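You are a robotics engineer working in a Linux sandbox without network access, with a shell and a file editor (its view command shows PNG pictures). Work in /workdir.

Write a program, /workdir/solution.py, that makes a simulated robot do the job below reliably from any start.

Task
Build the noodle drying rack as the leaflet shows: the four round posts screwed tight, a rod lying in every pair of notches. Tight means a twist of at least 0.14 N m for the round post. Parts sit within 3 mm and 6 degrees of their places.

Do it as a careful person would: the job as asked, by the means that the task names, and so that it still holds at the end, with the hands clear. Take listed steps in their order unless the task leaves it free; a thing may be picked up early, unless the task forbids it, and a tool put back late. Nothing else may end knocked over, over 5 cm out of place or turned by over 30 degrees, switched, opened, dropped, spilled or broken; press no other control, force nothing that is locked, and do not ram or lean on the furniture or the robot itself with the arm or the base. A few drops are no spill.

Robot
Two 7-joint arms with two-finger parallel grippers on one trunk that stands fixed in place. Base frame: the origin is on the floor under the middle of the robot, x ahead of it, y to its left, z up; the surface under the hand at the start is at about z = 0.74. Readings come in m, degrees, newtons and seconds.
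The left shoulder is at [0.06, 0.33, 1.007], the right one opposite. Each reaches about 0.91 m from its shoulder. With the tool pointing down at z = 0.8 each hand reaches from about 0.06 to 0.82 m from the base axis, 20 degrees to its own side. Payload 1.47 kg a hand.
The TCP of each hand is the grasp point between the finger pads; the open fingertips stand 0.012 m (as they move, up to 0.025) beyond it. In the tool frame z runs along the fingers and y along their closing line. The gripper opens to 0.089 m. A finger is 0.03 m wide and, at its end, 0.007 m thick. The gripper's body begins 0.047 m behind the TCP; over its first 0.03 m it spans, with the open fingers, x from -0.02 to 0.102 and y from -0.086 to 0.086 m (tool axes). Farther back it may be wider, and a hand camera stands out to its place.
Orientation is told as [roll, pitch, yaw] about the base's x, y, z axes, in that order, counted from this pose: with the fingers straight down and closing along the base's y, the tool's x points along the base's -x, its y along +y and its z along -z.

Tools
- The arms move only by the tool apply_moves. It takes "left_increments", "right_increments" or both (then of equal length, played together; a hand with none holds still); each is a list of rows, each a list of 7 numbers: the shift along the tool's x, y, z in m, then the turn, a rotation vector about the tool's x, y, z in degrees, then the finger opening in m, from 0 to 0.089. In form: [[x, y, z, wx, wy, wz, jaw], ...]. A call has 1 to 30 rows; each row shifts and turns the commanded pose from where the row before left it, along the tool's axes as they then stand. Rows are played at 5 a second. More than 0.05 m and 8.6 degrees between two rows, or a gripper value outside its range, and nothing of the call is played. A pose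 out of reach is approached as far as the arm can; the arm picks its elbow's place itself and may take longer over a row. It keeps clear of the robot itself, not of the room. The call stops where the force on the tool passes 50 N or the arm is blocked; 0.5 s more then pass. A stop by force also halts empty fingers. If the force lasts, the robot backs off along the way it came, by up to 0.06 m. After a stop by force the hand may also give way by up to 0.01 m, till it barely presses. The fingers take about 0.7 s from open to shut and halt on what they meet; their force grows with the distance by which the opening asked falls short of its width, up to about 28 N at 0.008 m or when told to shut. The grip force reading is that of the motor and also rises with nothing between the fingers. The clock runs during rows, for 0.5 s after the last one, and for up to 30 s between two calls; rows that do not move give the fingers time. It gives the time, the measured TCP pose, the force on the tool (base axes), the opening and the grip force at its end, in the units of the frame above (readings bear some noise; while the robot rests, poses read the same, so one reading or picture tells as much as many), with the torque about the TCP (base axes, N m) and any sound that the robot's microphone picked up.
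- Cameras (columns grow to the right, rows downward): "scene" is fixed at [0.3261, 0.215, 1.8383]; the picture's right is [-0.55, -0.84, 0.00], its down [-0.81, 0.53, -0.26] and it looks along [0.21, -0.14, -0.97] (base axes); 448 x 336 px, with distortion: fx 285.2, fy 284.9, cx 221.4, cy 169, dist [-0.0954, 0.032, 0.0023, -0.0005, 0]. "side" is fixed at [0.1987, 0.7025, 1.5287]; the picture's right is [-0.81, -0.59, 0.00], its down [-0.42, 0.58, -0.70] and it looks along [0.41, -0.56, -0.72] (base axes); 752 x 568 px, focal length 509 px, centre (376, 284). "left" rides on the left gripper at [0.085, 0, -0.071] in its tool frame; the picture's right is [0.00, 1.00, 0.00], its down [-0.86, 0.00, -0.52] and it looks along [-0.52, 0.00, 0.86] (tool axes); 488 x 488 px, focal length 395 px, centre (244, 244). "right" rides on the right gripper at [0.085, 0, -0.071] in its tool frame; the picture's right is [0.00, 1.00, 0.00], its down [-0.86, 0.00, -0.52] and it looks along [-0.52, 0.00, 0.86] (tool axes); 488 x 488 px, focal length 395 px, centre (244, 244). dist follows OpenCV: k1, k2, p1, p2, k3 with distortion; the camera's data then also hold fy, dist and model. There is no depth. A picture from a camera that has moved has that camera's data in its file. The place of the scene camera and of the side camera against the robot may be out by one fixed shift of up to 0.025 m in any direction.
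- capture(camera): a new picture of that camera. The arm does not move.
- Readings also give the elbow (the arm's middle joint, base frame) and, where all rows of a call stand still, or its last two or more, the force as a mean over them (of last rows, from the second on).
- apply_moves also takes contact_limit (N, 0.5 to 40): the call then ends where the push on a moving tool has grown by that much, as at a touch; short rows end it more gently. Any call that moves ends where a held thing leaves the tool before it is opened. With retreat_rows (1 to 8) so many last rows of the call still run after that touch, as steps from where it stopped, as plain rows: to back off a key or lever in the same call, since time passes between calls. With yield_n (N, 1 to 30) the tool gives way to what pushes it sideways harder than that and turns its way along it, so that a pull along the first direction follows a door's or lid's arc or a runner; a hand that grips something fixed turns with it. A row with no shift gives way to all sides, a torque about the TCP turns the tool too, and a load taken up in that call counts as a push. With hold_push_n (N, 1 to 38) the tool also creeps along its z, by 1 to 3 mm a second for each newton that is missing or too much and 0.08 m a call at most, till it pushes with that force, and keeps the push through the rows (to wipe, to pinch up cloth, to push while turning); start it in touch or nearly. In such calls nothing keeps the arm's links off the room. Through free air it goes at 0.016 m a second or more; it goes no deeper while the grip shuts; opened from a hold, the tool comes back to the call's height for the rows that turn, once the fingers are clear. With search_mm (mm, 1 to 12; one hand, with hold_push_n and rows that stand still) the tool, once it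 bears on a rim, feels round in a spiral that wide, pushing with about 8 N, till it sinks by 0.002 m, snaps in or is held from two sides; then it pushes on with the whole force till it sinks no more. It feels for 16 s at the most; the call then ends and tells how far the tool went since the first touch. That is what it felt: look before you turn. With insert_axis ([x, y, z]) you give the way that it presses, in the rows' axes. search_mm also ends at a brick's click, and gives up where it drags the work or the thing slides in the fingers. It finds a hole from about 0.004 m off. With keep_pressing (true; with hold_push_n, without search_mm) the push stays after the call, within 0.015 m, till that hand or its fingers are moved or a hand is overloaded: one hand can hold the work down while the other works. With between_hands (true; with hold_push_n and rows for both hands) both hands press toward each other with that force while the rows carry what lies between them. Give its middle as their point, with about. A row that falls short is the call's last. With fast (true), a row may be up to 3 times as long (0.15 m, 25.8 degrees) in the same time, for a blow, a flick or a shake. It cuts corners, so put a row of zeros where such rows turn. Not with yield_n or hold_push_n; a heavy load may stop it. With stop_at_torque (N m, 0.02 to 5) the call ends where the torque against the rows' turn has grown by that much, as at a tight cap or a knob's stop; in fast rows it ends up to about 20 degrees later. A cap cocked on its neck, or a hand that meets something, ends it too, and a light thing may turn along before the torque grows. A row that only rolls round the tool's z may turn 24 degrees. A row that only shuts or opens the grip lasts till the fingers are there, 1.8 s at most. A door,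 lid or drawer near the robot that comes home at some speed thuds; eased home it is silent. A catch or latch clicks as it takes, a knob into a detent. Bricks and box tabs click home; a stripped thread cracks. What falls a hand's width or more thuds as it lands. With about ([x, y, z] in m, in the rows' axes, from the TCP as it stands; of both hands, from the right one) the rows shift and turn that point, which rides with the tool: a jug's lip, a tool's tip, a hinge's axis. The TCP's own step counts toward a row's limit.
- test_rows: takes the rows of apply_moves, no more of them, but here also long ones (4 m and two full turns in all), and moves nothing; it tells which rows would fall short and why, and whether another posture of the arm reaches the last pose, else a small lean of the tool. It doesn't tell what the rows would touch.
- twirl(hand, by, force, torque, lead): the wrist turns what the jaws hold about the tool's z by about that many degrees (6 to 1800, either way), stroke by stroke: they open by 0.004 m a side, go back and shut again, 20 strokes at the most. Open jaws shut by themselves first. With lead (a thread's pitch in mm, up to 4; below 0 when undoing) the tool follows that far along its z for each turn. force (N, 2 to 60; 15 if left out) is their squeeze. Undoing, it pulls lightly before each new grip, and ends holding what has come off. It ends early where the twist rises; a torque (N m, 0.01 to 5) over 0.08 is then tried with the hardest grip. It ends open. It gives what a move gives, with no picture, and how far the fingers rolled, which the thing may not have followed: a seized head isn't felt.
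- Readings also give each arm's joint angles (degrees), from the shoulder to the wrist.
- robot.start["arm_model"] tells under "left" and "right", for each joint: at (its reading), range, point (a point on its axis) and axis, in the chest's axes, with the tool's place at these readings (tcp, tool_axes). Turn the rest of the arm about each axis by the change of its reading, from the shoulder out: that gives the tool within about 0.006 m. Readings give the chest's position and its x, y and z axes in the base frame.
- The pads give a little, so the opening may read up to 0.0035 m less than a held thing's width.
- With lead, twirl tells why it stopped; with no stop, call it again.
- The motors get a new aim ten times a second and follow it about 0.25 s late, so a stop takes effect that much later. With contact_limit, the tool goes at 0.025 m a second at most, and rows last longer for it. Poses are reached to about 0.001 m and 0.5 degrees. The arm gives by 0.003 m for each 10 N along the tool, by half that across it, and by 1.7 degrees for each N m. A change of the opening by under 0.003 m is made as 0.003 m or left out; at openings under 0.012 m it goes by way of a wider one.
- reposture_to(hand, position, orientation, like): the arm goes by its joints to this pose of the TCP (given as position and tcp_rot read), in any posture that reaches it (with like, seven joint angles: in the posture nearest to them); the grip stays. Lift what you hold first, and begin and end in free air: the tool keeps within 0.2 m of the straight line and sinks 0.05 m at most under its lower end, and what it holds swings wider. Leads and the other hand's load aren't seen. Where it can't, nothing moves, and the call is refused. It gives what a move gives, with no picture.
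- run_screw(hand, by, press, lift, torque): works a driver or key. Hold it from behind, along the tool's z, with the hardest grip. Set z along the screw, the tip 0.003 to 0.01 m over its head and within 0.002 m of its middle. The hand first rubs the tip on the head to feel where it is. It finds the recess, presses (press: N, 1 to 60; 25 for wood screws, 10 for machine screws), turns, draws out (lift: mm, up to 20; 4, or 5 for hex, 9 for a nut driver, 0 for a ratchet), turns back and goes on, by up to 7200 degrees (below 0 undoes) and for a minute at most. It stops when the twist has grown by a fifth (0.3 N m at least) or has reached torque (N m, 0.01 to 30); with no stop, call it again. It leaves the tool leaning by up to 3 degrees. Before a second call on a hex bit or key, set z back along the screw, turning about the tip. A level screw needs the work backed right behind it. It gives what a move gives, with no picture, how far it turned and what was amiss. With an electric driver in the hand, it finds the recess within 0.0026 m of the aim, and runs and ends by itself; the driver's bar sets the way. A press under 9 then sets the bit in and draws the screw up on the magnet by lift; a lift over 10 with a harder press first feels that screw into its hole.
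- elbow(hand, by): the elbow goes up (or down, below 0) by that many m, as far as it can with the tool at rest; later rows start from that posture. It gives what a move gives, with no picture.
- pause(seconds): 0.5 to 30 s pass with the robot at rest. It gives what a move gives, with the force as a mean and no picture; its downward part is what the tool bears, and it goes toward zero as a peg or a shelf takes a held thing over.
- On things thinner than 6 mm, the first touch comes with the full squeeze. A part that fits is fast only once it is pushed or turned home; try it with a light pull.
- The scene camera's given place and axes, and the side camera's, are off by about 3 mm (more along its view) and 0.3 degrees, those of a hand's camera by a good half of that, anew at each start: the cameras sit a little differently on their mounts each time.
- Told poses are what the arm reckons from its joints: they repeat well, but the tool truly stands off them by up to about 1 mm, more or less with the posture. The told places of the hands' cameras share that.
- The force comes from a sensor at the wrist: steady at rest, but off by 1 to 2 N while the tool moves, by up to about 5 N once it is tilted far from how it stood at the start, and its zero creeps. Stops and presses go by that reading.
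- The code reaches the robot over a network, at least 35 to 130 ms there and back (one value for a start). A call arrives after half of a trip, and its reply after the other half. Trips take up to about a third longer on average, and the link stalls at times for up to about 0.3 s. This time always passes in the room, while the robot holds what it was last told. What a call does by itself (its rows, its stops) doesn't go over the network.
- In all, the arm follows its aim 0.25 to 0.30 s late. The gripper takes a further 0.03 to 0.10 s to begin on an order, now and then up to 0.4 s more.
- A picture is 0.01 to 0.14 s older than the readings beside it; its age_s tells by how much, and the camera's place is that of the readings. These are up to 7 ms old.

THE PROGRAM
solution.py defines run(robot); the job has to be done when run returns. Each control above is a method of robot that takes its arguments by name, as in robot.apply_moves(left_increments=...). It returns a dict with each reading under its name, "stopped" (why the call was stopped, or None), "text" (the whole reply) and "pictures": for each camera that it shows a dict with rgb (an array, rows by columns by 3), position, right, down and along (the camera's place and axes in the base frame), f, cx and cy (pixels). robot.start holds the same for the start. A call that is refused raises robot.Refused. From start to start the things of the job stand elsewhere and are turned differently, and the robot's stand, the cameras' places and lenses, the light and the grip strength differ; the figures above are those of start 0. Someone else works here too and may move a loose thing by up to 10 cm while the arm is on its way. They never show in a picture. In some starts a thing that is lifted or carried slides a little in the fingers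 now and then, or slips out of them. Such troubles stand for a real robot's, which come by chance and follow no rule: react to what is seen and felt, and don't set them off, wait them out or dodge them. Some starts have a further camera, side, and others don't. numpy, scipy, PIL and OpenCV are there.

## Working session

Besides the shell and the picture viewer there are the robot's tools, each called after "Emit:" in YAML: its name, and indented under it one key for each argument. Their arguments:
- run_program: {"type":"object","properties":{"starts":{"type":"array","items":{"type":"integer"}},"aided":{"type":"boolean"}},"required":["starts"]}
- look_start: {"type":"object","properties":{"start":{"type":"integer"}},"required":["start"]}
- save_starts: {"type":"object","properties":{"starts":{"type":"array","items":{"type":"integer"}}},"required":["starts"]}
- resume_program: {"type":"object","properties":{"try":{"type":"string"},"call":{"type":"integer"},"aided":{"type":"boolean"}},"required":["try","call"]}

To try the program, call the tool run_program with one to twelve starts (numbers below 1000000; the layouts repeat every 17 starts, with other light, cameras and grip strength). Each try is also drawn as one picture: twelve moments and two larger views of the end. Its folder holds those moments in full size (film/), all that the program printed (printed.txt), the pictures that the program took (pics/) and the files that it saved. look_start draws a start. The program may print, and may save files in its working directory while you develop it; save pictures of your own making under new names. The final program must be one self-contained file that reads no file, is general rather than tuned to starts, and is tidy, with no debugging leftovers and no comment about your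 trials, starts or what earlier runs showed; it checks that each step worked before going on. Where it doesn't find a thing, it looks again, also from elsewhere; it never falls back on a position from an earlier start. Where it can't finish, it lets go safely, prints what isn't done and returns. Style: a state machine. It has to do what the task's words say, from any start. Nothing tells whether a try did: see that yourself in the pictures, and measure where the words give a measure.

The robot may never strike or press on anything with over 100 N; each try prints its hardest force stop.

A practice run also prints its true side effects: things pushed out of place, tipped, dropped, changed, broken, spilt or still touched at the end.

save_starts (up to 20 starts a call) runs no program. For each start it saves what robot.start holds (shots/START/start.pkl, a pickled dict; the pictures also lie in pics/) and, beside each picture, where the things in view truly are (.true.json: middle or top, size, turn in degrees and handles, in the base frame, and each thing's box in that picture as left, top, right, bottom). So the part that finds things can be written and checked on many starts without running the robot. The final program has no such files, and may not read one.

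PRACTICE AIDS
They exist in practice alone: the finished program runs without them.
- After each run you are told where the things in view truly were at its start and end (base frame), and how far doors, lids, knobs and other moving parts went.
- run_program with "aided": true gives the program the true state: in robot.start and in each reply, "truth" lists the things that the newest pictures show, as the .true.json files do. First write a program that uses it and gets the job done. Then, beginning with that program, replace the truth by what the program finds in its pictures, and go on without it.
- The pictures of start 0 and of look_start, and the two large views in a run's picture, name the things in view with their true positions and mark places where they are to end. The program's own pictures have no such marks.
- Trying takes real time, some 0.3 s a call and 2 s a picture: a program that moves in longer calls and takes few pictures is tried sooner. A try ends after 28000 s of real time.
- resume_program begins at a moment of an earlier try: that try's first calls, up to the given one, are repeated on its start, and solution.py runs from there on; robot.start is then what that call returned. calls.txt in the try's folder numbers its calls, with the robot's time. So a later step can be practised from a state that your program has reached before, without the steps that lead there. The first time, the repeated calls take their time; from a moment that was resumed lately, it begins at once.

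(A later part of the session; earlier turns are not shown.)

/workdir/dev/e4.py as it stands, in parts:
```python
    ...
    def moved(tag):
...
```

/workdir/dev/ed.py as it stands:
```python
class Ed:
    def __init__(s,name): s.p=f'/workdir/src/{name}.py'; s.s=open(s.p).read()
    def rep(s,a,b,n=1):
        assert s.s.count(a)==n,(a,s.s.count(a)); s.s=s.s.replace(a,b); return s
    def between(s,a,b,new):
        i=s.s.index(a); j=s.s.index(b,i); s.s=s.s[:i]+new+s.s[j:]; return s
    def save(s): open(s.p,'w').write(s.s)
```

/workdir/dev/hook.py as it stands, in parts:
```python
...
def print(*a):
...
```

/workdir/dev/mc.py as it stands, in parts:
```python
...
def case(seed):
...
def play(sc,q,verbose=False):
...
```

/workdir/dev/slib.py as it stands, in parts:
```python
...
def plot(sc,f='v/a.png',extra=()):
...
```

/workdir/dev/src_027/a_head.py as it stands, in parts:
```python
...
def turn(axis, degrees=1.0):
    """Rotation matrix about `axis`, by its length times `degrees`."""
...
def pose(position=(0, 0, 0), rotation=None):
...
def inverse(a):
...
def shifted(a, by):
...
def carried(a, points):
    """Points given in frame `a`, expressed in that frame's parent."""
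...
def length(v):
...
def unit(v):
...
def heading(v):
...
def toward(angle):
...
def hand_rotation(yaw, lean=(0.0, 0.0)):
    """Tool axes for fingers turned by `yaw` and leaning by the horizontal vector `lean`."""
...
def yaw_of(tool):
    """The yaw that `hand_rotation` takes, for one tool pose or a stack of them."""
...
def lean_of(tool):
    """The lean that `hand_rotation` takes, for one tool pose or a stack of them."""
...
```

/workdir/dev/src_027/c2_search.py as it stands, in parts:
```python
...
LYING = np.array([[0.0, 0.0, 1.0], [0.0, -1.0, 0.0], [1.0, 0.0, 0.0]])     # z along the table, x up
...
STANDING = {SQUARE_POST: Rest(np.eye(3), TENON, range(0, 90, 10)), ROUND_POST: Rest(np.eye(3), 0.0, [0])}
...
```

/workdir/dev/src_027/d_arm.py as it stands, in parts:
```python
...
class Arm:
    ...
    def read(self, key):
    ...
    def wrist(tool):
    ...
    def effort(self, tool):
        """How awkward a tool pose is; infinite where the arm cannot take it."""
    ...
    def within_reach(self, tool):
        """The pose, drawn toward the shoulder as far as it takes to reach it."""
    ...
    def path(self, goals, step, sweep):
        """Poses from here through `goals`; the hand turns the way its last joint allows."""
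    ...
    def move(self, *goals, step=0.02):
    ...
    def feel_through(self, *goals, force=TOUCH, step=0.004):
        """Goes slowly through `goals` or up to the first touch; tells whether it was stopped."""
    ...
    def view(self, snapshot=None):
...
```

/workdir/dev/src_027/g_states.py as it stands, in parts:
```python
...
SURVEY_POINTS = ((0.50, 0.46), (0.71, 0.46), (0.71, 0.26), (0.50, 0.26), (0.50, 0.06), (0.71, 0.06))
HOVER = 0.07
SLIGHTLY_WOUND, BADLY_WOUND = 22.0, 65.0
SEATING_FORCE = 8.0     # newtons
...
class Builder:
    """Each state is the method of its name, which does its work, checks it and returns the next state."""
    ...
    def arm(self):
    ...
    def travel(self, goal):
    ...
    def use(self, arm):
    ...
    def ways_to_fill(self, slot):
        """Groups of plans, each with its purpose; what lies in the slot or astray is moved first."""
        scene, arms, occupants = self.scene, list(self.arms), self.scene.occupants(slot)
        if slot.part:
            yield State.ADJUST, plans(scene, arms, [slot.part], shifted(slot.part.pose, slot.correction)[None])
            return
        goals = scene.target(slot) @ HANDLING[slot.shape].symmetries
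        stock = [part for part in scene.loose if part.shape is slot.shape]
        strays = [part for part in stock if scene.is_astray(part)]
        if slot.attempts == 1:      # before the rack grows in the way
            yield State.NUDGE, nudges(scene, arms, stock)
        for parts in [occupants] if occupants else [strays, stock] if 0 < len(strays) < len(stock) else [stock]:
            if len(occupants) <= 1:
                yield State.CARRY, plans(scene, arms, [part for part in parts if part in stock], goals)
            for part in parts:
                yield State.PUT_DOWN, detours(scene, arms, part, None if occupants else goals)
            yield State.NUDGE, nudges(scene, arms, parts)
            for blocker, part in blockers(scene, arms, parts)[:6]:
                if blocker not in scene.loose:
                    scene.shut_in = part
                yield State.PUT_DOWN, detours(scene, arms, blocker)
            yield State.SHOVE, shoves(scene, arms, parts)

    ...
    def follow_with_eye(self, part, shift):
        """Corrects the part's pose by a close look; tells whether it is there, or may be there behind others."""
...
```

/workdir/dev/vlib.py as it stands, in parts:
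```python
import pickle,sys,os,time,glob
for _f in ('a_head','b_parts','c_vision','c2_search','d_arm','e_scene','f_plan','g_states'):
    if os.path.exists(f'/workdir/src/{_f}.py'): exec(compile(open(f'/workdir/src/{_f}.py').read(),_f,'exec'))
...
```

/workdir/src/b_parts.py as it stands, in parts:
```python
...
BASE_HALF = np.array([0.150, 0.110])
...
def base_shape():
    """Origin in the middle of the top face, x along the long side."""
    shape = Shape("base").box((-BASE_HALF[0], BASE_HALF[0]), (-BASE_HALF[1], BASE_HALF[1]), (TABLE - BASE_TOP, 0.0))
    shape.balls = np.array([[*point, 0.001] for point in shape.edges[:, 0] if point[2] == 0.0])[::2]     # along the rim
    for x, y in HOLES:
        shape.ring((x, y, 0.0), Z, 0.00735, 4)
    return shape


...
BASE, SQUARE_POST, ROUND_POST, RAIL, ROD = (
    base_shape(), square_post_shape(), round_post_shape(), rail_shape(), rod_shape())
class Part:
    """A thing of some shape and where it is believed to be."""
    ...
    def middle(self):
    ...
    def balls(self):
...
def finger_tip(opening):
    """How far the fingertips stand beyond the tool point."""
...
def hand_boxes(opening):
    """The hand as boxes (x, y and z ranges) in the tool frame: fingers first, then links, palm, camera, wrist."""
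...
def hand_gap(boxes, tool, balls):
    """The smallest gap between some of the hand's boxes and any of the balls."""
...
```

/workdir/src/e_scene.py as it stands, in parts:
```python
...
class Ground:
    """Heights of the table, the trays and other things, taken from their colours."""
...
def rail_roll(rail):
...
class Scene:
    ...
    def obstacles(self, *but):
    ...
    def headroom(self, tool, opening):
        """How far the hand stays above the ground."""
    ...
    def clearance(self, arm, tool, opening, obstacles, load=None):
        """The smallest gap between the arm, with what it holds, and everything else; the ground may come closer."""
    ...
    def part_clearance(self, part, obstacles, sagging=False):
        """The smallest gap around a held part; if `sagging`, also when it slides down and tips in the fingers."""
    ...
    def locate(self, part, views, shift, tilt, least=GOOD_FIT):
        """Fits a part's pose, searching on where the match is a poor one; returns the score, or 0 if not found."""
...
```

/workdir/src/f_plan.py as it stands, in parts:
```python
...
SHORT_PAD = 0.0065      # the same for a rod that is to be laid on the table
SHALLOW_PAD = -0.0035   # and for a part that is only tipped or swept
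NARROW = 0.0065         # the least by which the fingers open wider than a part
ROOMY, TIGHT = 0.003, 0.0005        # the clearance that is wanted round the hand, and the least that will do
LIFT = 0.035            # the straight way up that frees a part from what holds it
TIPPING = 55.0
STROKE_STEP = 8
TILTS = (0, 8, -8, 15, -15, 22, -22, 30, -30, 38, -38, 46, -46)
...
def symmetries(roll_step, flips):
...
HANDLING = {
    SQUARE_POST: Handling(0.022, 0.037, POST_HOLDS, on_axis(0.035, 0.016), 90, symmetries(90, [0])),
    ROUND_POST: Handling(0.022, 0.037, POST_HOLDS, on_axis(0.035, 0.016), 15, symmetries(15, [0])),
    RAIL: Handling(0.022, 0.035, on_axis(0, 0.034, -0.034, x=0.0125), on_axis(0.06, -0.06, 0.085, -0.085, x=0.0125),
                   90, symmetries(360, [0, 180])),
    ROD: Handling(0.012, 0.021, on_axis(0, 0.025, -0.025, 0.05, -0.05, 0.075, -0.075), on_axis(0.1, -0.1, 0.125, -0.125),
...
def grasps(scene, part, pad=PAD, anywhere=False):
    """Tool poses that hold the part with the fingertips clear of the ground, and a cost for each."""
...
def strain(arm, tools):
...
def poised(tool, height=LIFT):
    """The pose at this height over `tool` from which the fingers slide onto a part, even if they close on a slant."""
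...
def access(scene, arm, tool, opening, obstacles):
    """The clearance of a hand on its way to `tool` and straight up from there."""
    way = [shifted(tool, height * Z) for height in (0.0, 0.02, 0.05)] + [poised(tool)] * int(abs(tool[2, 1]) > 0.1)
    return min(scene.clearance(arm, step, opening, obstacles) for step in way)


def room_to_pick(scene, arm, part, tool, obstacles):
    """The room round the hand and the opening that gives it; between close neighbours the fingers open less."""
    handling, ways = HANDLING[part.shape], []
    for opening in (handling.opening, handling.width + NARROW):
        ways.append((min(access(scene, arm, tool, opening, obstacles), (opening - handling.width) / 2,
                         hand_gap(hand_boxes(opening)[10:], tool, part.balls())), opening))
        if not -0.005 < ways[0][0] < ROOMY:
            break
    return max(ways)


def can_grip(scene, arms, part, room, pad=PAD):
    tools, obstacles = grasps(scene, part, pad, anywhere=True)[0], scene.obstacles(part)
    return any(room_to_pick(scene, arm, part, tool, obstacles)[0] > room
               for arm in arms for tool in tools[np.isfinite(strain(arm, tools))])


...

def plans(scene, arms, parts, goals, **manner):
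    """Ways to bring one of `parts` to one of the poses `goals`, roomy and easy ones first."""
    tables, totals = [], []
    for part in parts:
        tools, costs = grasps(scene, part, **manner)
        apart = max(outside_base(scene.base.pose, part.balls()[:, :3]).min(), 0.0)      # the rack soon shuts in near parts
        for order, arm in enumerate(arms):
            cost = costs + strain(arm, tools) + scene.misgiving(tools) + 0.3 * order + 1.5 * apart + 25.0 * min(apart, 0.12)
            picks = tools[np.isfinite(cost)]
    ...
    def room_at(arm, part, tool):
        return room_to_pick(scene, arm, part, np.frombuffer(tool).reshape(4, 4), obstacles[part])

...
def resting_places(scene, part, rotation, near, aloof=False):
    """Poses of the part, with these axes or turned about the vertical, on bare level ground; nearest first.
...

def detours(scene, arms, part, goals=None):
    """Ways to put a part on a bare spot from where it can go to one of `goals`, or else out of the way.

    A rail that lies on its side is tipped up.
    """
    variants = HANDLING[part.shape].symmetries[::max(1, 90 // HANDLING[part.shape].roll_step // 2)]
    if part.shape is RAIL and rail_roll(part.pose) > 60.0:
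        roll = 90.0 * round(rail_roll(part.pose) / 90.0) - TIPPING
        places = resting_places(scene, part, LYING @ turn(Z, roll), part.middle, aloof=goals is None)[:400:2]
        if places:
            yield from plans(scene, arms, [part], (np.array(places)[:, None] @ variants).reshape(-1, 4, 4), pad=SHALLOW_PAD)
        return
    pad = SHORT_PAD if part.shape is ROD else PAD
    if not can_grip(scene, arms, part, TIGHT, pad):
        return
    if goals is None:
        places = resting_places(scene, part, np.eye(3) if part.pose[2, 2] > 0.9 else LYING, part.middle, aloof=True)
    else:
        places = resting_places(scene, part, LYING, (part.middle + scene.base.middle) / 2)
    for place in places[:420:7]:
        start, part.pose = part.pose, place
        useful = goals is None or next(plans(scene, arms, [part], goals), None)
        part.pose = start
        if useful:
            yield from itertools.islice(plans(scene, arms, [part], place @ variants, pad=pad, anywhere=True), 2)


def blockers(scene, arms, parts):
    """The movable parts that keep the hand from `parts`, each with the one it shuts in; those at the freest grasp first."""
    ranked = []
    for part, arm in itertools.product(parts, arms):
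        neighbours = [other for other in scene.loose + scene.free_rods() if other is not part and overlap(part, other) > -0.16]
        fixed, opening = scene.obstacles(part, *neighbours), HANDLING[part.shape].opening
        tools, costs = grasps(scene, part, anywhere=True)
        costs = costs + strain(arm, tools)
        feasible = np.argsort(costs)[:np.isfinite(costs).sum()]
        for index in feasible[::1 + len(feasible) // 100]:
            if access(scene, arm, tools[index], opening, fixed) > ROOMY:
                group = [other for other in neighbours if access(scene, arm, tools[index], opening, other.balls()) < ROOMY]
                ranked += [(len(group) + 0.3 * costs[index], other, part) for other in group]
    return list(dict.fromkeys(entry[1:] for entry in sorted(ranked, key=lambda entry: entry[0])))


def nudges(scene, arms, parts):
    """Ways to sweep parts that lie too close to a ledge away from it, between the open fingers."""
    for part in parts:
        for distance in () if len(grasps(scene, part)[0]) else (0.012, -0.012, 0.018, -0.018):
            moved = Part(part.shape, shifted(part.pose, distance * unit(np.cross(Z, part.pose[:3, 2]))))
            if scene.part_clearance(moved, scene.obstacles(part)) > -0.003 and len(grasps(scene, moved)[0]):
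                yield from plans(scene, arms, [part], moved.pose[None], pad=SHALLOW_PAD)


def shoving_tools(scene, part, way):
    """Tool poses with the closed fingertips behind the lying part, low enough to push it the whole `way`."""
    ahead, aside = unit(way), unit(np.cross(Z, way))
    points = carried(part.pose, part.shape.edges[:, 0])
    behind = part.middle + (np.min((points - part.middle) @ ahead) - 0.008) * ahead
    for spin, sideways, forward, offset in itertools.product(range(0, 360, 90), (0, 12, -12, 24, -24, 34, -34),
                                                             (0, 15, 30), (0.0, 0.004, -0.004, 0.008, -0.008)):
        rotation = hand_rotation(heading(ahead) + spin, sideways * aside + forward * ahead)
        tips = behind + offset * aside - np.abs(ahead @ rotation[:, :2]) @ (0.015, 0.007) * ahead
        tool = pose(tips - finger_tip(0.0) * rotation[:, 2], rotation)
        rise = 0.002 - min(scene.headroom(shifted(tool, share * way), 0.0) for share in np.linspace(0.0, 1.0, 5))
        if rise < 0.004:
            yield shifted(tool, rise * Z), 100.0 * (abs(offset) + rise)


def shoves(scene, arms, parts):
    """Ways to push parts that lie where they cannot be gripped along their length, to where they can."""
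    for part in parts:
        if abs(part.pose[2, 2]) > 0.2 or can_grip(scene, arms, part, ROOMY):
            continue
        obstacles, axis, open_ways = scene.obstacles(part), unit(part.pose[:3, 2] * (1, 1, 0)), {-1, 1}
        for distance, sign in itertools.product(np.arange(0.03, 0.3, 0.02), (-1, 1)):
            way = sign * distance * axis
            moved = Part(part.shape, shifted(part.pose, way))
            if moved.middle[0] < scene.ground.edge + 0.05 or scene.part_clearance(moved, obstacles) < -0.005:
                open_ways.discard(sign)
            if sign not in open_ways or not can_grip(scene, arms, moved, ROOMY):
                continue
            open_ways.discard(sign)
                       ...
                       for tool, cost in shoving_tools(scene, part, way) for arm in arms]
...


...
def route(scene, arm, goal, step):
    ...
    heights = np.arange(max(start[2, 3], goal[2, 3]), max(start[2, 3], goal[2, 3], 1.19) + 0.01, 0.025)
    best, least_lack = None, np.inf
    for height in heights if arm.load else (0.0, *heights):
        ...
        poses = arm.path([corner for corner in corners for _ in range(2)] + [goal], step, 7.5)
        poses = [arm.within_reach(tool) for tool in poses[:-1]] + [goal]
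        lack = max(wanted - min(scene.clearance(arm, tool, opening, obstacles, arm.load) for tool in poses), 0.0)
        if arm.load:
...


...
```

```bash
cd /workdir; python - <<'E'
exec(open('/workdir/dev/ed.py').read())
Ed('b_parts').rep('''    shape.balls = np.array([[*point, 0.001] for point in shape.edges[:, 0] if point[2] == 0.0])[::2]     # along the rim
''','''    corners = BASE_HALF * [(1, 1), (-1, 1), (-1, -1), (1, -1)]
    rim = np.linspace(corners, np.roll(corners, 1, 0), 32, endpoint=False).reshape(-1, 2)
    shape.balls = np.array([[x, y, 0.0, 0.001] for x, y in rim])
''').save()
Ed('g_states').rep("HOVER = 0.07\n","").rep('''plans(scene, arms, [slot.part], shifted(slot.part.pose, slot.correction)[None])''','''plans(scene, arms, [slot.part], shifted(slot.part.pose, slot.correction)[None], lifting=False)''').save()
e=Ed('f_plan')
e.rep('''TIPPING = 55.0
''','''HOVER = 0.07            # the height over a part from which the hand takes a look at it
TIPPING = 55.0
''')
e.rep("for height in (0.0, 0.02, 0.05)] + [poised(tool)] * int(abs(tool[2, 1]) > 0.1)",
      "for height in (0.0, 0.02, 0.045, HOVER)]\n    way += [poised(tool), poised(tool, HOVER)] if abs(tool[2, 1]) > 0.1 else []")
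e.between("def room_to_pick","def can_grip",'''def lies_under(part, balls, within=np.inf):
    """Whether any of the balls, but for those of pins and studs, is over the part and `within` that height of it."""
    own = part.balls()[:, None]
    rise = balls[:, 2] - own[..., 2]
    over = length(own[..., :2] - balls[:, :2]) < own[..., 3] + balls[:, 3] - 0.004
    return np.any(over & (rise > 0.008) & (rise < within) & (balls[:, 3] > 0.004))


def way_out(scene, arm, tool, opening, obstacles, load=None):
    """The level shift, mostly none at all, after which the hand can go straight up; None if it is shut in."""
    def room(step):
        return scene.clearance(arm, step, opening, obstacles, load)

    least = min(room(tool) - 0.001, TIGHT)
    backward = heading(arm.wrist(tool) - (carried(tool, load.middle) if load else tool[:3, 3]))
    heights = np.arange(0.015, obstacles[:, 2].max() + 0.1 - tool[2, 3], 0.015)
    for distance, slant in [(0.0, 0), *itertools.product((0.03, 0.06, 0.1, 0.15, 0.22, 0.3), (0, 40, -40))]:
        way = distance * toward(backward + slant)
        steps = [share * way for share in np.linspace(1.0, 0.0, int(distance / 0.015), endpoint=False)]
        if (not distance or np.isfinite(arm.effort(shifted(tool, way)))) and all(
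                room(shifted(tool, step)) > least for step in [way + height * Z for height in heights] + steps):
            return way
    return None


def room_to_pick(scene, arm, part, tool, obstacles, lifting=True):
    """The room round the hand and the opening that gives it; between close neighbours the fingers open less."""
    handling, ways = HANDLING[part.shape], []
    for opening in (handling.opening, handling.width + NARROW):
        ways.append((min(access(scene, arm, tool, opening, obstacles), (opening - handling.width) / 2,
                         hand_gap(hand_boxes(opening)[10:], tool, part.balls())), opening))
        if not -0.005 < ways[0][0] < ROOMY:
            break
    room, opening = max(ways)
    load = Part(part.shape, inverse(tool) @ part.pose) if lifting else None
    if room > TIGHT and (lifting and lies_under(part, obstacles, LIFT + 0.02)
                         or way_out(scene, arm, shifted(tool, LIFT * Z), opening, obstacles, load) is None):
        return -1.0, opening
    return room, opening


''')
e.rep("def plans(scene, arms, parts, goals, **manner):","def plans(scene, arms, parts, goals, lifting=True, **manner):")
e.rep("np.frombuffer(tool).reshape(4, 4), obstacles[part])","np.frombuffer(tool).reshape(4, 4), obstacles[part], lifting)")
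e.rep("yield from plans(scene, arms, [part], moved.pose[None], pad=SHALLOW_PAD)","yield from plans(scene, arms, [part], moved.pose[None], lifting=False, pad=SHALLOW_PAD)")
e.rep('''                group = [other for other in neighbours if access(scene, arm, tools[index], opening, other.balls()) < ROOMY]
''','''                group = [other for other in neighbours if lies_under(part, other.balls())
                         or access(scene, arm, tools[index], opening, other.balls()) < ROOMY]
''')
e.between("    best, least_lack = None, np.inf","        poses = [arm.within_reach(tool) for tool in poses[:-1]]",'''    ways = [way_out(scene, arm, end, opening, obstacles, arm.load) for end in (start, goal)]
    out, back = ([shifted(end, way)] if np.any(way) else [] for end, way in zip((start, goal), ways))
    best, least_lack = None, np.inf
    for height in heights if arm.load else (0.0, *heights):
        gates = (out or [start]) + (back or [goal])
        corners = out + [shifted(gate, (height - gate[2, 3]) * Z) for gate in gates if height > gate[2, 3] + 0.002] + back
        poses = arm.path([corner for corner in corners for _ in range(2)] + [goal], step, 7.5)
''')
e.between("def detours","    pad = SHORT_PAD if part",'''def detours(scene, arms, part, goals=None):
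    """Ways to put a part on a bare spot from where it can go to one of `goals`, or else out of the way.

    A rail that lies on its side is tipped up, or else taken to where there is room for that.
    """
    variants = HANDLING[part.shape].symmetries[::max(1, 90 // HANDLING[part.shape].roll_step // 2)]
    rest = np.eye(3) if part.pose[2, 2] > 0.9 and part.shape in STANDING and goals is None else LYING
    if part.shape is RAIL and rail_roll(part.pose) > 60.0:
        rest = LYING @ turn(Z, 90.0 * round(rail_roll(part.pose) / 90.0))
        places = resting_places(scene, part, rest @ turn(Z, -TIPPING), part.middle, aloof=goals is None)[:400:2]
        if places:
            yield from plans(scene, arms, [part], (np.array(places)[:, None] @ variants).reshape(-1, 4, 4), pad=SHALLOW_PAD)
        goals = None
''')
e.rep('''    if goals is None:
        places = resting_places(scene, part, np.eye(3) if part.pose[2, 2] > 0.9 else LYING, part.middle, aloof=True)
    else:
        places = resting_places(scene, part, LYING, (part.middle + scene.base.middle) / 2)
    for place in places[:420:7]:
''','''    near = part.middle if goals is None else (part.middle + scene.base.middle) / 2
    for place in resting_places(scene, part, rest, near, aloof=goals is None)[:420:7]:
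''')
e.between("def shoving_tools","def shoves",'''def shoving_tools(scene, part, way):
    """Tool poses with the closed fingertips behind the lying part, low enough to push it the whole `way`."""
    ahead, aside = unit(way), unit(np.cross(Z, way))
    points = carried(part.pose, part.shape.edges[:, 0])
    behind = part.middle + (np.min((points - part.middle) @ ahead) - 0.008) * ahead
    core = np.array([[*behind + distance * ahead, 0.0] for distance in np.arange(-0.02, 0.02, 0.003)])
    for spin, sideways, forward, offset in itertools.product(range(0, 360, 90), (0, 12, -12, 24, -24, 34, -34, 44, -44),
                                                             (0, 15, 30), (0.0, 0.004, -0.004, 0.008, -0.008)):
        rotation = hand_rotation(heading(ahead) + spin, sideways * aside + forward * ahead)
        tips = behind + offset * aside - np.abs(ahead @ rotation[:, :2]) @ (0.015, 0.007) * ahead
        tool = pose(tips - finger_tip(0.0) * rotation[:, 2], rotation)
        tool[2, 3] += max(0.002 - min(scene.headroom(shifted(tool, share * way), 0.0) for share in np.linspace(0, 1, 5)), -0.003)
        miss = hand_gap(hand_boxes(0.0)[:4], shifted(tool, 0.02 * ahead), core)
        if miss < 0.003:
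            yield tool, 100.0 * abs(offset) + 500.0 * miss


''')
e.save()
E
for s in 2 7 8 11 27 25; do python dev/mc.py - $s -; done
```

```text
step 5, round post at [0.125, 0.085, 0.111] on the base wall [0.4533 0.1882 0.7509] [-0.9984  0.0572  0.    ] [0. 0. 1.]
5 SHOVE left round post [0.453 0.188 0.751] -> [0.583 0.181 0.751] lean 24
5 PUT_DOWN left round post [0.583 0.181 0.751] -> [0.672 0.041 0.751] lean 15
5 CARRY right round post [0.672 0.041 0.751] -> [0.571 0.142 0.94 ] lean 38
(True, ['SHO', 'PUT', 'CAR'])
step 6, rail at [0.125, 0.0, 0.206] on the base wall [ 0.583  -0.1387  0.7616] [0.9996 0.0282 0.    ] [ 0. -0. -1.]
6 CARRY right rail [ 0.557 -0.365  0.761] -> [0.574 0.153 0.983] lean 15
(False, [])
step 5, round post at [0.125, -0.085, 0.111] on the base wall [ 0.6407 -0.0447  0.7509] [-0.0005  1.      0.    ] [0. 0. 1.]
5 CARRY right round post [ 0.691 -0.3    0.811] -> [0.6   0.096 0.94 ] lean 15
5 CARRY right round post [ 0.691 -0.36   0.811] -> [ 0.6   -0.154  0.94 ] lean 0
5 CARRY right round post [ 0.69  -0.42   0.812] -> [0.43  0.096 0.94 ] lean 0
(False, [])
step 5, round post at [-0.125, -0.085, 0.111] on the base wall [ 0.5605 -0.1264  0.7509] [-0.9945  0.1048  0.    ] [0. 0. 1.]
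(False, [])
step 3, rail at [0.125, 0.0, 0.095] on the base wall [ 0.5674 -0.1357  0.7563] [-0.9982 -0.0281  0.0523] [-0.0282  0.9996  0.    ]
3 CARRY right rail [ 0.597 -0.25   0.761] -> [0.574 0.153 0.872] lean 8
3 CARRY right rail [ 0.597 -0.31   0.761] -> [ 0.581 -0.097  0.872] lean 0
4 CARRY left rod [0.647 0.252 0.762] -> [0.629 0.03  0.883] lean 0
4 CARRY left rod [0.645 0.284 0.763] -> [0.595 0.029 0.883] lean 0
4 CARRY left rod [0.644 0.316 0.763] -> [0.561 0.028 0.883] lean 0
4 CARRY left rod [0.642 0.348 0.763] -> [0.527 0.027 0.883] lean 0
5 CARRY right round post [ 0.739 -0.189  0.813] -> [0.659 0.156 0.94 ] lean 30
5 CARRY right round post [ 0.739 -0.249  0.812] -> [ 0.666 -0.094  0.94 ] lean 8
5 CARRY right round post [ 0.739 -0.309  0.811] -> [0.489 0.151 0.94 ] lean 8
5 CARRY right round post [ 0.739 -0.369  0.812] -> [ 0.496 -0.099  0.94 ] lean 8
6 CARRY right rail [ 0.557 -0.365  0.761] -> [0.574 0.153 0.983] lean 15
(False, [])
step 5, round post at [-0.125, -0.085, 0.111] on the base free [ 0.6347 -0.0487  0.7769] [ 0.1055 -0.9944  0.    ] [0. 0. 1.]
5 PUT_DOWN left rod [ 0.594 -0.071  0.883] -> [0.696 0.536 0.749] lean 0
4 PUT_DOWN right rod [ 0.603 -0.038  0.883] -> [ 0.672 -0.544  0.749] lean 0
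4 PUT_DOWN left rod [ 0.611 -0.005  0.883] -> [0.672 0.608 0.749] lean 0
4 PUT_DOWN right round post [ 0.635 -0.049  0.777] -> [ 0.639 -0.28   0.759] lean 0
4 CARRY right rod [ 0.672 -0.544  0.749] -> [ 0.594 -0.071  0.883] lean 0
4 CARRY left rod [0.696 0.536 0.749] -> [ 0.603 -0.038  0.883] lean 0
4 CARRY left rod [0.672 0.608 0.749] -> [ 0.611 -0.005  0.883] lean 0
5 PUT_DOWN right round post [ 0.639 -0.28   0.759] -> [ 0.615 -0.28   0.759] lean 0
5 CARRY right round post [ 0.615 -0.28   0.759] -> [ 0.465 -0.072  0.94 ] lean 30
(True, ['put', 'put', 'put', 'PUT', 'PUT', 'CAR'])
```

```bash
cd /workdir; cat > dev/mcd.py <<'E'
import sys; seeds=[int(a) for a in sys.argv[1:]]; sys.argv=['x']
exec(open('/workdir/dev/mc.py').read().split("if __name__")[0])
for seed in seeds:
    scene,part,slot,kind=case(seed); plot(scene); print(seed,slot,kind,part.middle,part.pose[:3,2],'edge',scene.ground.edge,'base',scene.base.middle,heading(scene.base.pose[:3,0]))
    print(' grip',can_grip(scene,arms,part,TIGHT),can_grip(scene,arms,part,ROOMY),len(grasps(scene,part,anywhere=True)[0]))
    obstacles, axis = scene.obstacles(part), unit(part.pose[:3, 2] * (1, 1, 0))
    for sign in (-1,1):
        for distance in np.arange(0.03,0.3,0.02):
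            way=sign*distance*axis; moved=Part(part.shape,shifted(part.pose,way))
            if moved.middle[0] < scene.ground.edge + 0.05: print('  edge',way); break
            if scene.part_clearance(moved, obstacles) < -0.005: print('  blocked',way,scene.part_clearance(moved, obstacles)); break
            if not can_grip(scene,arms,moved,ROOMY): continue
            T=list(shoving_tools(scene,part,way)); o=[(strain(arm,np.array([t,shifted(t,way)])).max(),arm,t) for t,c in T for arm in arms]; o=[x for x in o if np.isfinite(x[0])]
            r=sorted([(min(access(scene,arm,shifted(t,s*way),0.0,obstacles) for s in np.linspace(0,1,9)),arm.name,lean_of(t).round(0).tolist(),round(float(yaw_of(t))),round(t[2,3],3)) for _,arm,t in o],reverse=True)
            print('  way',way,len(T),'tools',len(o),'reachable',r[:3]); break
        else: print('  never grippable')
E
python dev/mcd.py 7 8 11 27
```

```text
7 step 6, rail at [0.125, 0.0, 0.206] on the base wall [ 0.583  -0.1387  0.7616] [0.9996 0.0282 0.    ] edge 0.4460000000000002 base [0.5776 0.0284 0.766 ] 91.61462048764449
 grip False False 0
  edge [-0.09   -0.0025 -0.    ]
  never grippable
8 step 5, round post at [0.125, -0.085, 0.111] on the base wall [ 0.6407 -0.0447  0.7509] [-0.0005  1.      0.    ] edge 0.39600000000000013 base [ 0.5151 -0.0289  0.766 ] 90.0270526778099
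 grip False False 0
  blocked [ 0.0001 -0.11   -0.    ] -0.008130016212463342
  way [-0.0001  0.17    0.    ] 217 tools 92 reachable [(np.float64(-0.005326495188996638), 'right', [-12.0, 30.0], -180, np.float64(0.77)), (np.float64(-0.00652577023727225), 'right', [-12.0, 30.0], 90, np.float64(0.772)), (np.float64(-0.006525770237272278), 'right', [-12.0, 30.0], -90, np.float64(0.772))]
11 step 5, round post at [-0.125, -0.085, 0.111] on the base wall [ 0.5605 -0.1264  0.7509] [-0.9945  0.1048  0.    ] edge 0.4460000000000002 base [ 0.5953 -0.0053  0.766 ] -6.015223068689803
 grip False False 0
  never grippable
  edge [-0.0696  0.0073  0.    ]
27 step 3, rail at [0.125, 0.0, 0.095] on the base wall [ 0.5674 -0.1357  0.7563] [-0.9982 -0.0281  0.0523] edge 0.4460000000000002 base [0.5776 0.0284 0.766 ] 91.61462048764449
 grip False False 0
  never grippable
  edge [-0.09   -0.0025  0.    ]
```

```bash
cd /workdir; python dev/mcd.py 7 >/dev/null; cp v/a.png v/p1.png; python dev/mcd.py 11 > /dev/null; cp v/a.png v/p2.png; python dev/mcd.py 8 >/dev/null; cp v/a.png v/p3.png;  python dev/mcd.py 27 >/dev/null; python - <<'E'
import cv2,numpy as np,os
ims=[cv2.imread(f'v/{n}.png')[100:600,450:1250] for n in ('p1','p2','p3','a')]
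os.remove('v/a.png'); cv2.imwrite('v/a.png',np.vstack([np.hstack(ims[:2]),np.hstack(ims[2:])]))
E
cat /tmp/mc_old.txt | grep -c OK; grep FAIL /tmp/mc_old.txt
```

```text
33
7 FAIL rail step 6 wall rel 0.005 -0.167 z 0.762 yaw 2 roll 180 SHO put 4s
8 FAIL round post step 5 wall rel 0.126 -0.016 z 0.751 yaw 90   12s
11 FAIL round post step 5 wall rel -0.035 -0.121 z 0.751 yaw 174   2s
27 FAIL rail step 3 wall rel -0.010 -0.164 z 0.756 yaw -178 roll 90 SHO 19s
30 FAIL round post step 5 wall rel 0.149 -0.148 z 0.751 yaw 171   3s
31 FAIL rod step 4 wall rel 0.004 0.120 z 0.751 yaw 174   37s
36 FAIL round post step 5 free rel 0.092 -0.078 z 0.777 yaw -176   23s
```

View /workdir/v/a.png

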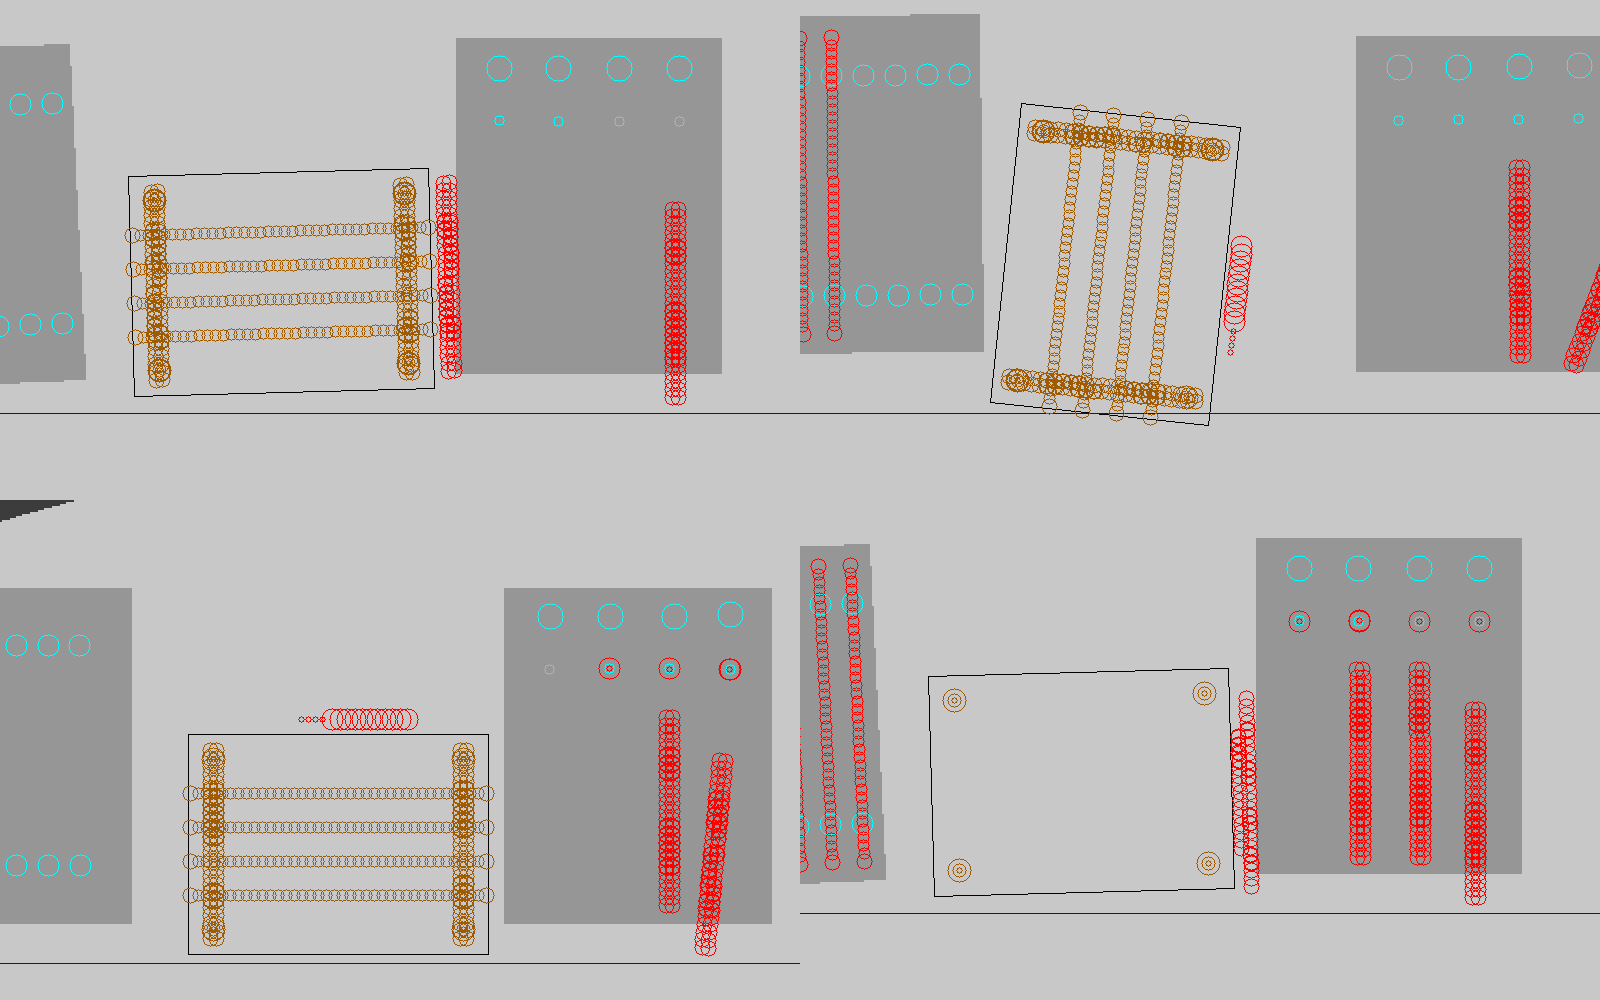

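```bash
cd /workdir; cat build.sh; sed -n 1,200p dev/hook.py | head -120
```

```text
#!/bin/bash
cd /workdir
cat src/a_head.py src/b_parts.py src/c_vision.py src/c2_search.py src/d_arm.py src/e_scene.py src/f_plan.py src/g_states.py > final.py
if [ "$1" = final ]; then cp final.py solution.py; else cat final.py dev/hook.py "$@" > solution.py; fi
python3 -m py_compile solution.py && (python3 -m pyflakes final.py 2>/dev/null; wc -l final.py)


# ==== DEV HOOK
import pickle, time, traceback, sys
np.set_printoptions(precision=4, suppress=True, linewidth=200)
LOG = []
class Recorder:
    def __init__(s, robot):
        s.r = robot; s.start = robot.start; s.Refused = robot.Refused; s.calls = []; s.t = 0.0; s.truth = robot.start.get('truth')
        s.first = s.pack(robot.start); s.n = 0
    def pack(s, reply):
        out = {k: v for k, v in reply.items() if k not in ('pictures',)}
        out['pictures'] = {c: {**{k: v for k, v in p.items() if k != 'rgb'}, 'png': cv2.imencode('.png', p['rgb'])[1]} for c, p in (reply.get('pictures') or {}).items()}
        return out
    def __getattr__(s, name):
        def call(**kw):
            s.n += 1
            try:
                reply = getattr(s.r, name)(**kw)
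            except s.r.Refused as e:
                s.calls.append((name, kw, str(e))); log('REFUSED', name, e); raise
            s.calls.append((name, kw, s.pack(reply))); s.t = reply.get('time_s', s.t)
            if reply.get('truth'): s.truth = reply['truth']
            if name == 'apply_moves':
                h = 'left' if 'left_increments' in kw else 'right'
                extra = [l for l in reply['text'].split('\n') if not l.startswith(('left', 'right', 'chest', 'time_s', 'stopped', 'truth')) and l.strip()]
                opts = {k: v for k, v in kw.items() if 'increments' not in k}
                log('   ', h[0], len(kw[h + '_increments']), 'p', reply[h + '_position'], reply[h + '_tcp_rot'], 'F', reply[h + '_ft_force'], 'T', reply[h + '_ft_torque'], 'w', reply[h + '_width'], 'j', np.round(reply[h + '_joint angles'])[[0, 2, 6]].astype(int), opts or '', (reply['stopped'] or '')[:90], str(extra)[:300] if extra else '')
            elif name == 'test_rows' and any('short' in k for k in reply): log('    test_rows', reply['text'][:200])
            elif name == 'reposture_to': log('    reposture', kw['hand'], reply[kw['hand'] + '_position'], reply[kw['hand'] + '_tcp_rot'], reply[kw['hand'] + '_joint angles'], reply['stopped'] or '')
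            elif name == 'capture': log('    capture', kw['camera'])
            return reply
        return call
REC = None
def log(*a):
    LOG.append('%4d %7.1f ' % (REC.n, REC.t) + ' '.join(str(x) for x in a))
_print = print
def print(*a):
    log('PRINT', *a); _print('%.0f' % REC.t, *a)
_fit = fit
VERBOSE = [True]
def fit(parts, views, others, frame, spread, *a, **k):
    f = _fit(parts, views, others, frame, spread, *a, **k)
    if VERBOSE[0]:
        c = frame[:3, 3]
        log('      fit', parts[0].shape.name, len(parts), 'views', len(views), 'score %.2f' % f.score, f.seen, 'at', c, 'd', np.round((carried(f.motion, c) - c) * 1000, 1), np.round(rotation_vector(f.motion[:3, :3]), 1))
    return f
_find_loose = Scene.find_loose
def find_loose(self, views, shape, floors, rests, tries):
    VERBOSE[0] = False; t = time.process_time()
    r = _find_loose(self, views, shape, floors, rests, tries)
    log('      searched', shape.name, floors, '%.0fs' % (time.process_time() - t), sorted([round(s, 2) for s, _ in r], reverse=True)[:12])
    VERBOSE[0] = True
    return r
_admit = Scene.admit
def admit(self, matches, least):
    n = len(self.loose); _admit(self, matches, least)
    for p in self.loose[n:]:
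        log('      found', p.shape.name, p.middle, 'axis', p.pose[:3, 2], 'x', p.pose[:3, 0], '%.2f' % [s for s, q in matches if q is p][0])
Scene.admit = admit
Scene.find_loose = find_loose
def _wrap(name):
    f = getattr(Builder, name)
    def g(self, *a):
        log(name.upper(), self.arm.name, self.slot or '')
        if name == 'approach':
            p = self.plan; log('    plan', p.arm.name, p.part.middle, 'cost %.1f' % p.cost, 'lean', lean_of(p.part.pose @ inverse(p.grip)), lean_of(p.goal @ inverse(p.grip)), 'grip', p.grip[:3, 3], self.purpose.name)
        if STOP(self, name): raise KeyboardInterrupt
        try:
            r = f(self, *a)
        except (Halted, REC.Refused):
            raise
        except Exception:
            _print(traceback.format_exc()[-1200:]); log(traceback.format_exc()); raise
        if name == 'final_twist': log('    twist %.3f' % r); TW.append(round(float(r), 2))
        return r
    setattr(Builder, name, g)
TW = []
def STOP(self, name): return False
for _n in [s.name.lower() for s in State if s is not State.DONE] + ['final_twist', 'set_aside']: _wrap(_n)
BUILDER = None
def run(robot, dump=True):
    global REC, BUILDER
    REC = Recorder(robot); t = time.time(); c = time.process_time()
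    BUILDER = b = Builder(REC)
    try:
        b.run()
    except KeyboardInterrupt:
        pass
    except Exception:
        _print(traceback.format_exc()[-1500:]); log(traceback.format_exc())
    finally:
        _print('sim %.0fs real %.0fs cpu %.0fs calls %d surveys %d halts %d shifts %d twists %s' % (REC.t, time.time() - t, time.process_time() - c, REC.n, b.surveys, b.halts, b.shifts, TW))
        if dump:
            open('log.txt', 'w').write('\n'.join(LOG) + '\n')
            pickle.dump((REC.first, REC.calls), open('calls.pkl', 'wb'))
```

```bash
cd /workdir; ls dev/ts_027* | tr '\n' ' '; ps -eo pid,etime,cmd | grep "r2.py\|mc.py" | cut -c1-20,100-; ls dev/*.py | tr '\n' ' '; grep -c . /tmp/mc_old.txt; cat dev/res*.py | head -60
```

```text
dev/ts_027_start14_154.pkl dev/ts_027_start14_309.pkl dev/ts_027_start14_451.pkl dev/ts_027_start14_51.pkl dev/ts_027_start14_571.pkl dev/ts_027_start14_687.pkl dev/ts_027_start15_1197.pkl dev/ts_027_start15_120.pkl dev/ts_027_start15_1280.pkl dev/ts_027_start15_1330.pkl dev/ts_027_start15_1368.pkl dev/ts_027_start15_1405.pkl dev/ts_027_start15_207.pkl dev/ts_027_start15_274.pkl dev/ts_027_start15_482.pkl dev/ts_027_start15_52.pkl dev/ts_027_start15_603.pkl dev/ts_027_start15_744.pkl dev/ts_027_start15_929.pkl dev/ts_027_start7_1049.pkl dev/ts_027_start7_122.pkl dev/ts_027_start7_282.pkl dev/ts_027_start7_326.pkl dev/ts_027_start7_370.pkl dev/ts_027_start7_52.pkl dev/ts_027_start7_539.pkl dev/ts_027_start7_655.pkl dev/ts_027_start7_852.pkl dev/ts_027_start8_152.pkl dev/ts_027_start8_248.pkl dev/ts_027_start8_317.pkl dev/ts_027_start8_488.pkl dev/ts_027_start8_51.pkl dev/ts_027_start8_645.pkl dev/ts_027_start8_774.pkl dev/ts_027_start8_837.pkl 26055       07:31 /ndev/r2.py 027_start8 3000
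26140       04:46 /ndev/r2.py 027_start14 3000
26155       04:37 /ndev/mc.py /tmp/mc_old.txt 0 300 dev/src_027
26297       00:00 gr
dev/c1.py dev/c2.py dev/chk.py dev/drop.py dev/e1.py dev/e10.py dev/e2.py dev/e3.py dev/e4.py dev/e5.py dev/e6.py dev/e7.py dev/e8.py dev/e9.py dev/ed.py dev/geo.py dev/hook.py dev/j1.py dev/j2.py dev/mc.py dev/mcd.py dev/mem.py dev/mt.py dev/o1.py dev/p1.py dev/p2.py dev/p3.py dev/p4.py dev/r1.py dev/r2.py dev/r3.py dev/r4.py dev/r5.py dev/reach.py dev/reg.py dev/regc.py dev/replay.py dev/s1.py dev/s2.py dev/s3.py dev/show.py dev/sim.py dev/slib.py dev/slips.py dev/t1.py dev/t2.py dev/t3.py dev/t4.py dev/t5.py dev/t6.py dev/t7.py dev/t8.py dev/t9.py dev/tr.py dev/u1.py dev/u2.py dev/u3.py dev/u4.py dev/u5.py dev/u6.py dev/vlib.py dev/w1.py dev/w2.py dev/xlib.py 63cat: 'dev/res*.py': No such file or directory
```

```bash
cd /workdir; cat > dev/resume.py <<'E'

# ==== DEV: go on from a saved scene
SH = {s.name: s for s in (BASE, SQUARE_POST, ROUND_POST, RAIL, ROD)}
def restore(b, name, stocked=True):
    t = pickle.load(open(f'/workdir/dev/ts_{name}.pkl', 'rb')); d = pickle.load(open(f'/workdir/dev/sc_{name}.pkl', 'rb')) if stocked else t
    sc = b.scene; sc.base = Part(BASE, d['base']); sc.loose = [Part(SH[n], p) for n, p in d['loose']]; sc.holders = d['holders']
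    sc.ground = Ground.__new__(Ground); sc.ground.__dict__ = d['ground']
    for s, (p, tight) in zip(sc.slots, d['slots']):
        if p: s.part = Part(SH[p[0]], p[1]); s.tight = tight
    for _, _, _, camera, mount, balance in t['views']:
        for arm in b.arms:
            if arm.name == camera: arm.mount, arm.balance = mount, balance
    if b.arm.name != camera: b.arms.reverse()
    b.shifts, b.surveys, b.inspected = 4, 1, 9
E
cat > dev/x1.py <<'E'

def start(self):
    restore(self, '027_start14_687', False); sc = self.scene
    part = Part(ROUND_POST, np.eye(4)); R = turn(Z, 5.8) @ LYING
    part.pose = pose(np.array([0.6263, -0.1325, 0.751]) - R @ part.middle, R); sc.loose.append(part)
    self.use([a for a in self.arms if a.name == 'right'][0]); arm = self.arm; arm.jaw = 0.0
    axis = part.pose[:3, 2]; out = -np.cross(Z, axis)
    def press(lean, forward, way, force, spin=0, along=0.0, lead=0.0):
        R = hand_rotation(heading(-out) + spin, -lean * out + forward * axis)
        centre = carried(part.pose, (0, 0, 0.047)) + along * axis
        tool = pose(centre - (0.011 + finger_tip(0.0)) * R[:, 2] + lead * R[:, 0], R)
        print('clear', access(sc, arm, tool, 0.0, sc.obstacles(part)), strain(arm, tool))
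        self.travel(shifted(tool, HOVER * Z)); self.follow_with_eye(part, 0.003)
        centre = carried(part.pose, (0, 0, 0.047)) + along * axis
        tool = pose(centre - (0.011 + finger_tip(0.0)) * R[:, 2] + lead * R[:, 0], R)
        arm.move(shifted(tool, 0.02 * Z)); arm.feel_through(shifted(tool, -0.004 * Z), force=3.0, step=0.001); arm.view()
        print('touch', arm.pose[:3, 3] - tool[:3, 3], arm.read('ft_force'))
        for k in range(3):
            arm.play(arm.path([shifted(arm.aim, way / 3)], 0.002, 2.0), hold_push_n=force); arm.view()
            print('  ', arm.pose[:3, 3] - tool[:3, 3], arm.read('ft_force'), arm.reading['text'][-200:].replace('\n', ' '))
        arm.rise(HOVER); arm.view(); before = part.middle
        part.pose = shifted(part.pose, way / 2); views = [arm.view()]
        print('moved', sc.locate(part, views, 0.012, 2.0), part.middle - before)
    exec(open('/workdir/dev/x1_do.py').read())
    raise KeyboardInterrupt
Builder.start = start
E
cat > dev/x1_do.py <<'E'
press(26, 0, 0.03 * axis, 6)
press(26, 0, 0.045 * out, 6)
E
./build.sh dev/resume.py dev/x1.py; ls runs | grep 027_start14
```

```text
2221 final.py
027_start14
```

Emit:
resume_program:
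  try: "027_start14"
  call: 687
  aided: true

```text
start 14: the program ran to its end; ended at 1349 s after 31 calls; force stops 0; side effects: none; picture: runs/028_start14/film.png
truly, at the start (base frame, m): noodle rack base middle [0.699, 0.039, 0.753], turned -81.0 degrees; square post middle [0.793, -0.19, 0.817], turned -90.0 degrees; square post middle [0.793, -0.25, 0.817], turned -90.0 degrees; square post middle [0.793, -0.31, 0.817], turned -90.0 degrees; square post middle [0.793, -0.37, 0.817], turned -90.0 degrees; notched rail middle [0.598, -0.19, 0.76], turned -90.0 degrees; notched rail middle [0.598, -0.25, 0.76], turned -90.0 degrees; notched rail middle [0.598, -0.31, 0.76], turned -90.0 degrees; notched rail middle [0.558, -0.365, 0.76], turned 90.0 degrees; drying rod middle [0.637, 0.476, 0.762], turned 3.0 degrees; drying rod middle [0.638, 0.444, 0.762], turned 3.0 degrees; drying rod middle [0.64, 0.412, 0.762], turned 3.0 degrees; drying rod middle [0.641, 0.381, 0.762], turned 3.0 degrees; drying rod middle [0.643, 0.349, 0.762], turned 3.0 degrees; drying rod middle [0.644, 0.317, 0.762], turned 3.0 degrees; drying rod middle [0.646, 0.285, 0.762], turned 3.0 degrees
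truly, at the end (base frame, m): noodle rack base middle [0.575, 0.025, 0.753], turned -84.0 degrees; square post middle [0.646, 0.158, 0.82], turned -87.0 degrees; square post middle [0.503, -0.109, 0.821], turned -85.0 degrees; square post middle [0.672, -0.09, 0.82], turned -88.0 degrees; square post middle [0.477, 0.14, 0.82], turned -84.0 degrees; notched rail middle [0.562, 0.149, 0.873], turned -84.0 degrees; notched rail middle [0.589, -0.1, 0.873], turned -84.0 degrees; notched rail middle [0.598, -0.31, 0.76], turned -90.0 degrees; notched rail middle [0.558, -0.365, 0.76], turned 90.0 degrees; drying rod middle [0.637, 0.476, 0.762], turned 3.0 degrees; drying rod middle [0.638, 0.444, 0.762], turned 3.0 degrees; drying rod middle [0.64, 0.412, 0.762], turned 3.0 degrees; drying rod middle [0.641, 0.381, 0.762], turned 3.0 degrees; drying rod middle [0.526, 0.018, 0.883], turned -84.0 degrees; drying rod middle [0.559, 0.023, 0.883], turned -84.0 degrees; drying rod middle [0.592, 0.028, 0.883], turned -84.0 degrees
1311 clear 0.0028629129992216217 3.081089774199314
1323 touch [ 0.0004  0.0007 -0.0035] [-0.1, 0.4, 1.1]
1325    [ 0.01    0.0025 -0.0046] [-2.9, -1.9, 5.5] .282, -0.3451, 1.2042] right joints allow a turn about the tool's z of: [110.0, -300.0] chest position: [-0.0003, 0.0001, 1.0071] chest axes: [[1.0, 0.0, 0.0001], [0.0, 1.0, 0.0], [-0.0001, 0.0, 1.0]]
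1327    [ 0.0201  0.0032 -0.0048] [-3.1, -1.8, 6.3] 2878, -0.3429, 1.1979] right joints allow a turn about the tool's z of: [110.0, -300.0] chest position: [-0.0004, 0.0001, 1.0071] chest axes: [[1.0, 0.0, 0.0002], [0.0, 1.0, 0.0], [-0.0002, 0.0, 1.0]]
1329    [ 0.0299  0.0042 -0.0049] [-1.7, -1.2, 4.0] .294, -0.3422, 1.1911] right joints allow a turn about the tool's z of: [110.0, -300.0] chest position: [-0.0003, 0.0001, 1.0071] chest axes: [[1.0, 0.0, 0.0001], [0.0, 1.0, 0.0], [-0.0001, 0.0, 1.0]]
1331 moved 0.8454463436391552 [0.0141 0.0006 0.0004]
1331 clear 0.004887608302142531 3.077862726832852
1339 touch [ 0.0001  0.0003 -0.0036] [-0.3, 0.6, 1.1]
1341    [ 0.0015 -0.0106 -0.0095] [-0.9, 0.0, 5.2] 0.2859, -0.345, 1.201] right joints allow a turn about the tool's z of: [110.0, -300.0] chest position: [-0.0003, 0.0001, 1.0071] chest axes: [[1.0, 0.0, 0.0001], [0.0, 1.0, 0.0], [-0.0001, 0.0, 1.0]]
1344    [ 0.0021 -0.0149 -0.0107] [-1.9, 9.1, 10.8] -0.348, 1.1989] right joints allow a turn about the tool's z of: [110.0, -300.0] chest position: [-0.0004, 0.0003, 1.0071] chest axes: [[1.0, 0.0, 0.0002], [0.0, 1.0, -0.0002], [-0.0002, 0.0002, 1.0]]
1346    [ 0.0035 -0.0262 -0.0108] [-3.0, 10.8, 13.4] -0.3519, 1.199] right joints allow a turn about the tool's z of: [110.0, -300.0] chest position: [-0.0005, 0.0004, 1.0071] chest axes: [[1.0, 0.0, 0.0003], [0.0, 1.0, -0.0003], [-0.0003, 0.0003, 1.0]]
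1349 moved 0.723437168755204 [ 0.0009 -0.0059  0.0003]
sim 1349s real 46s cpu 2s calls 31 surveys 1 halts 0 shifts 4 twists []
```

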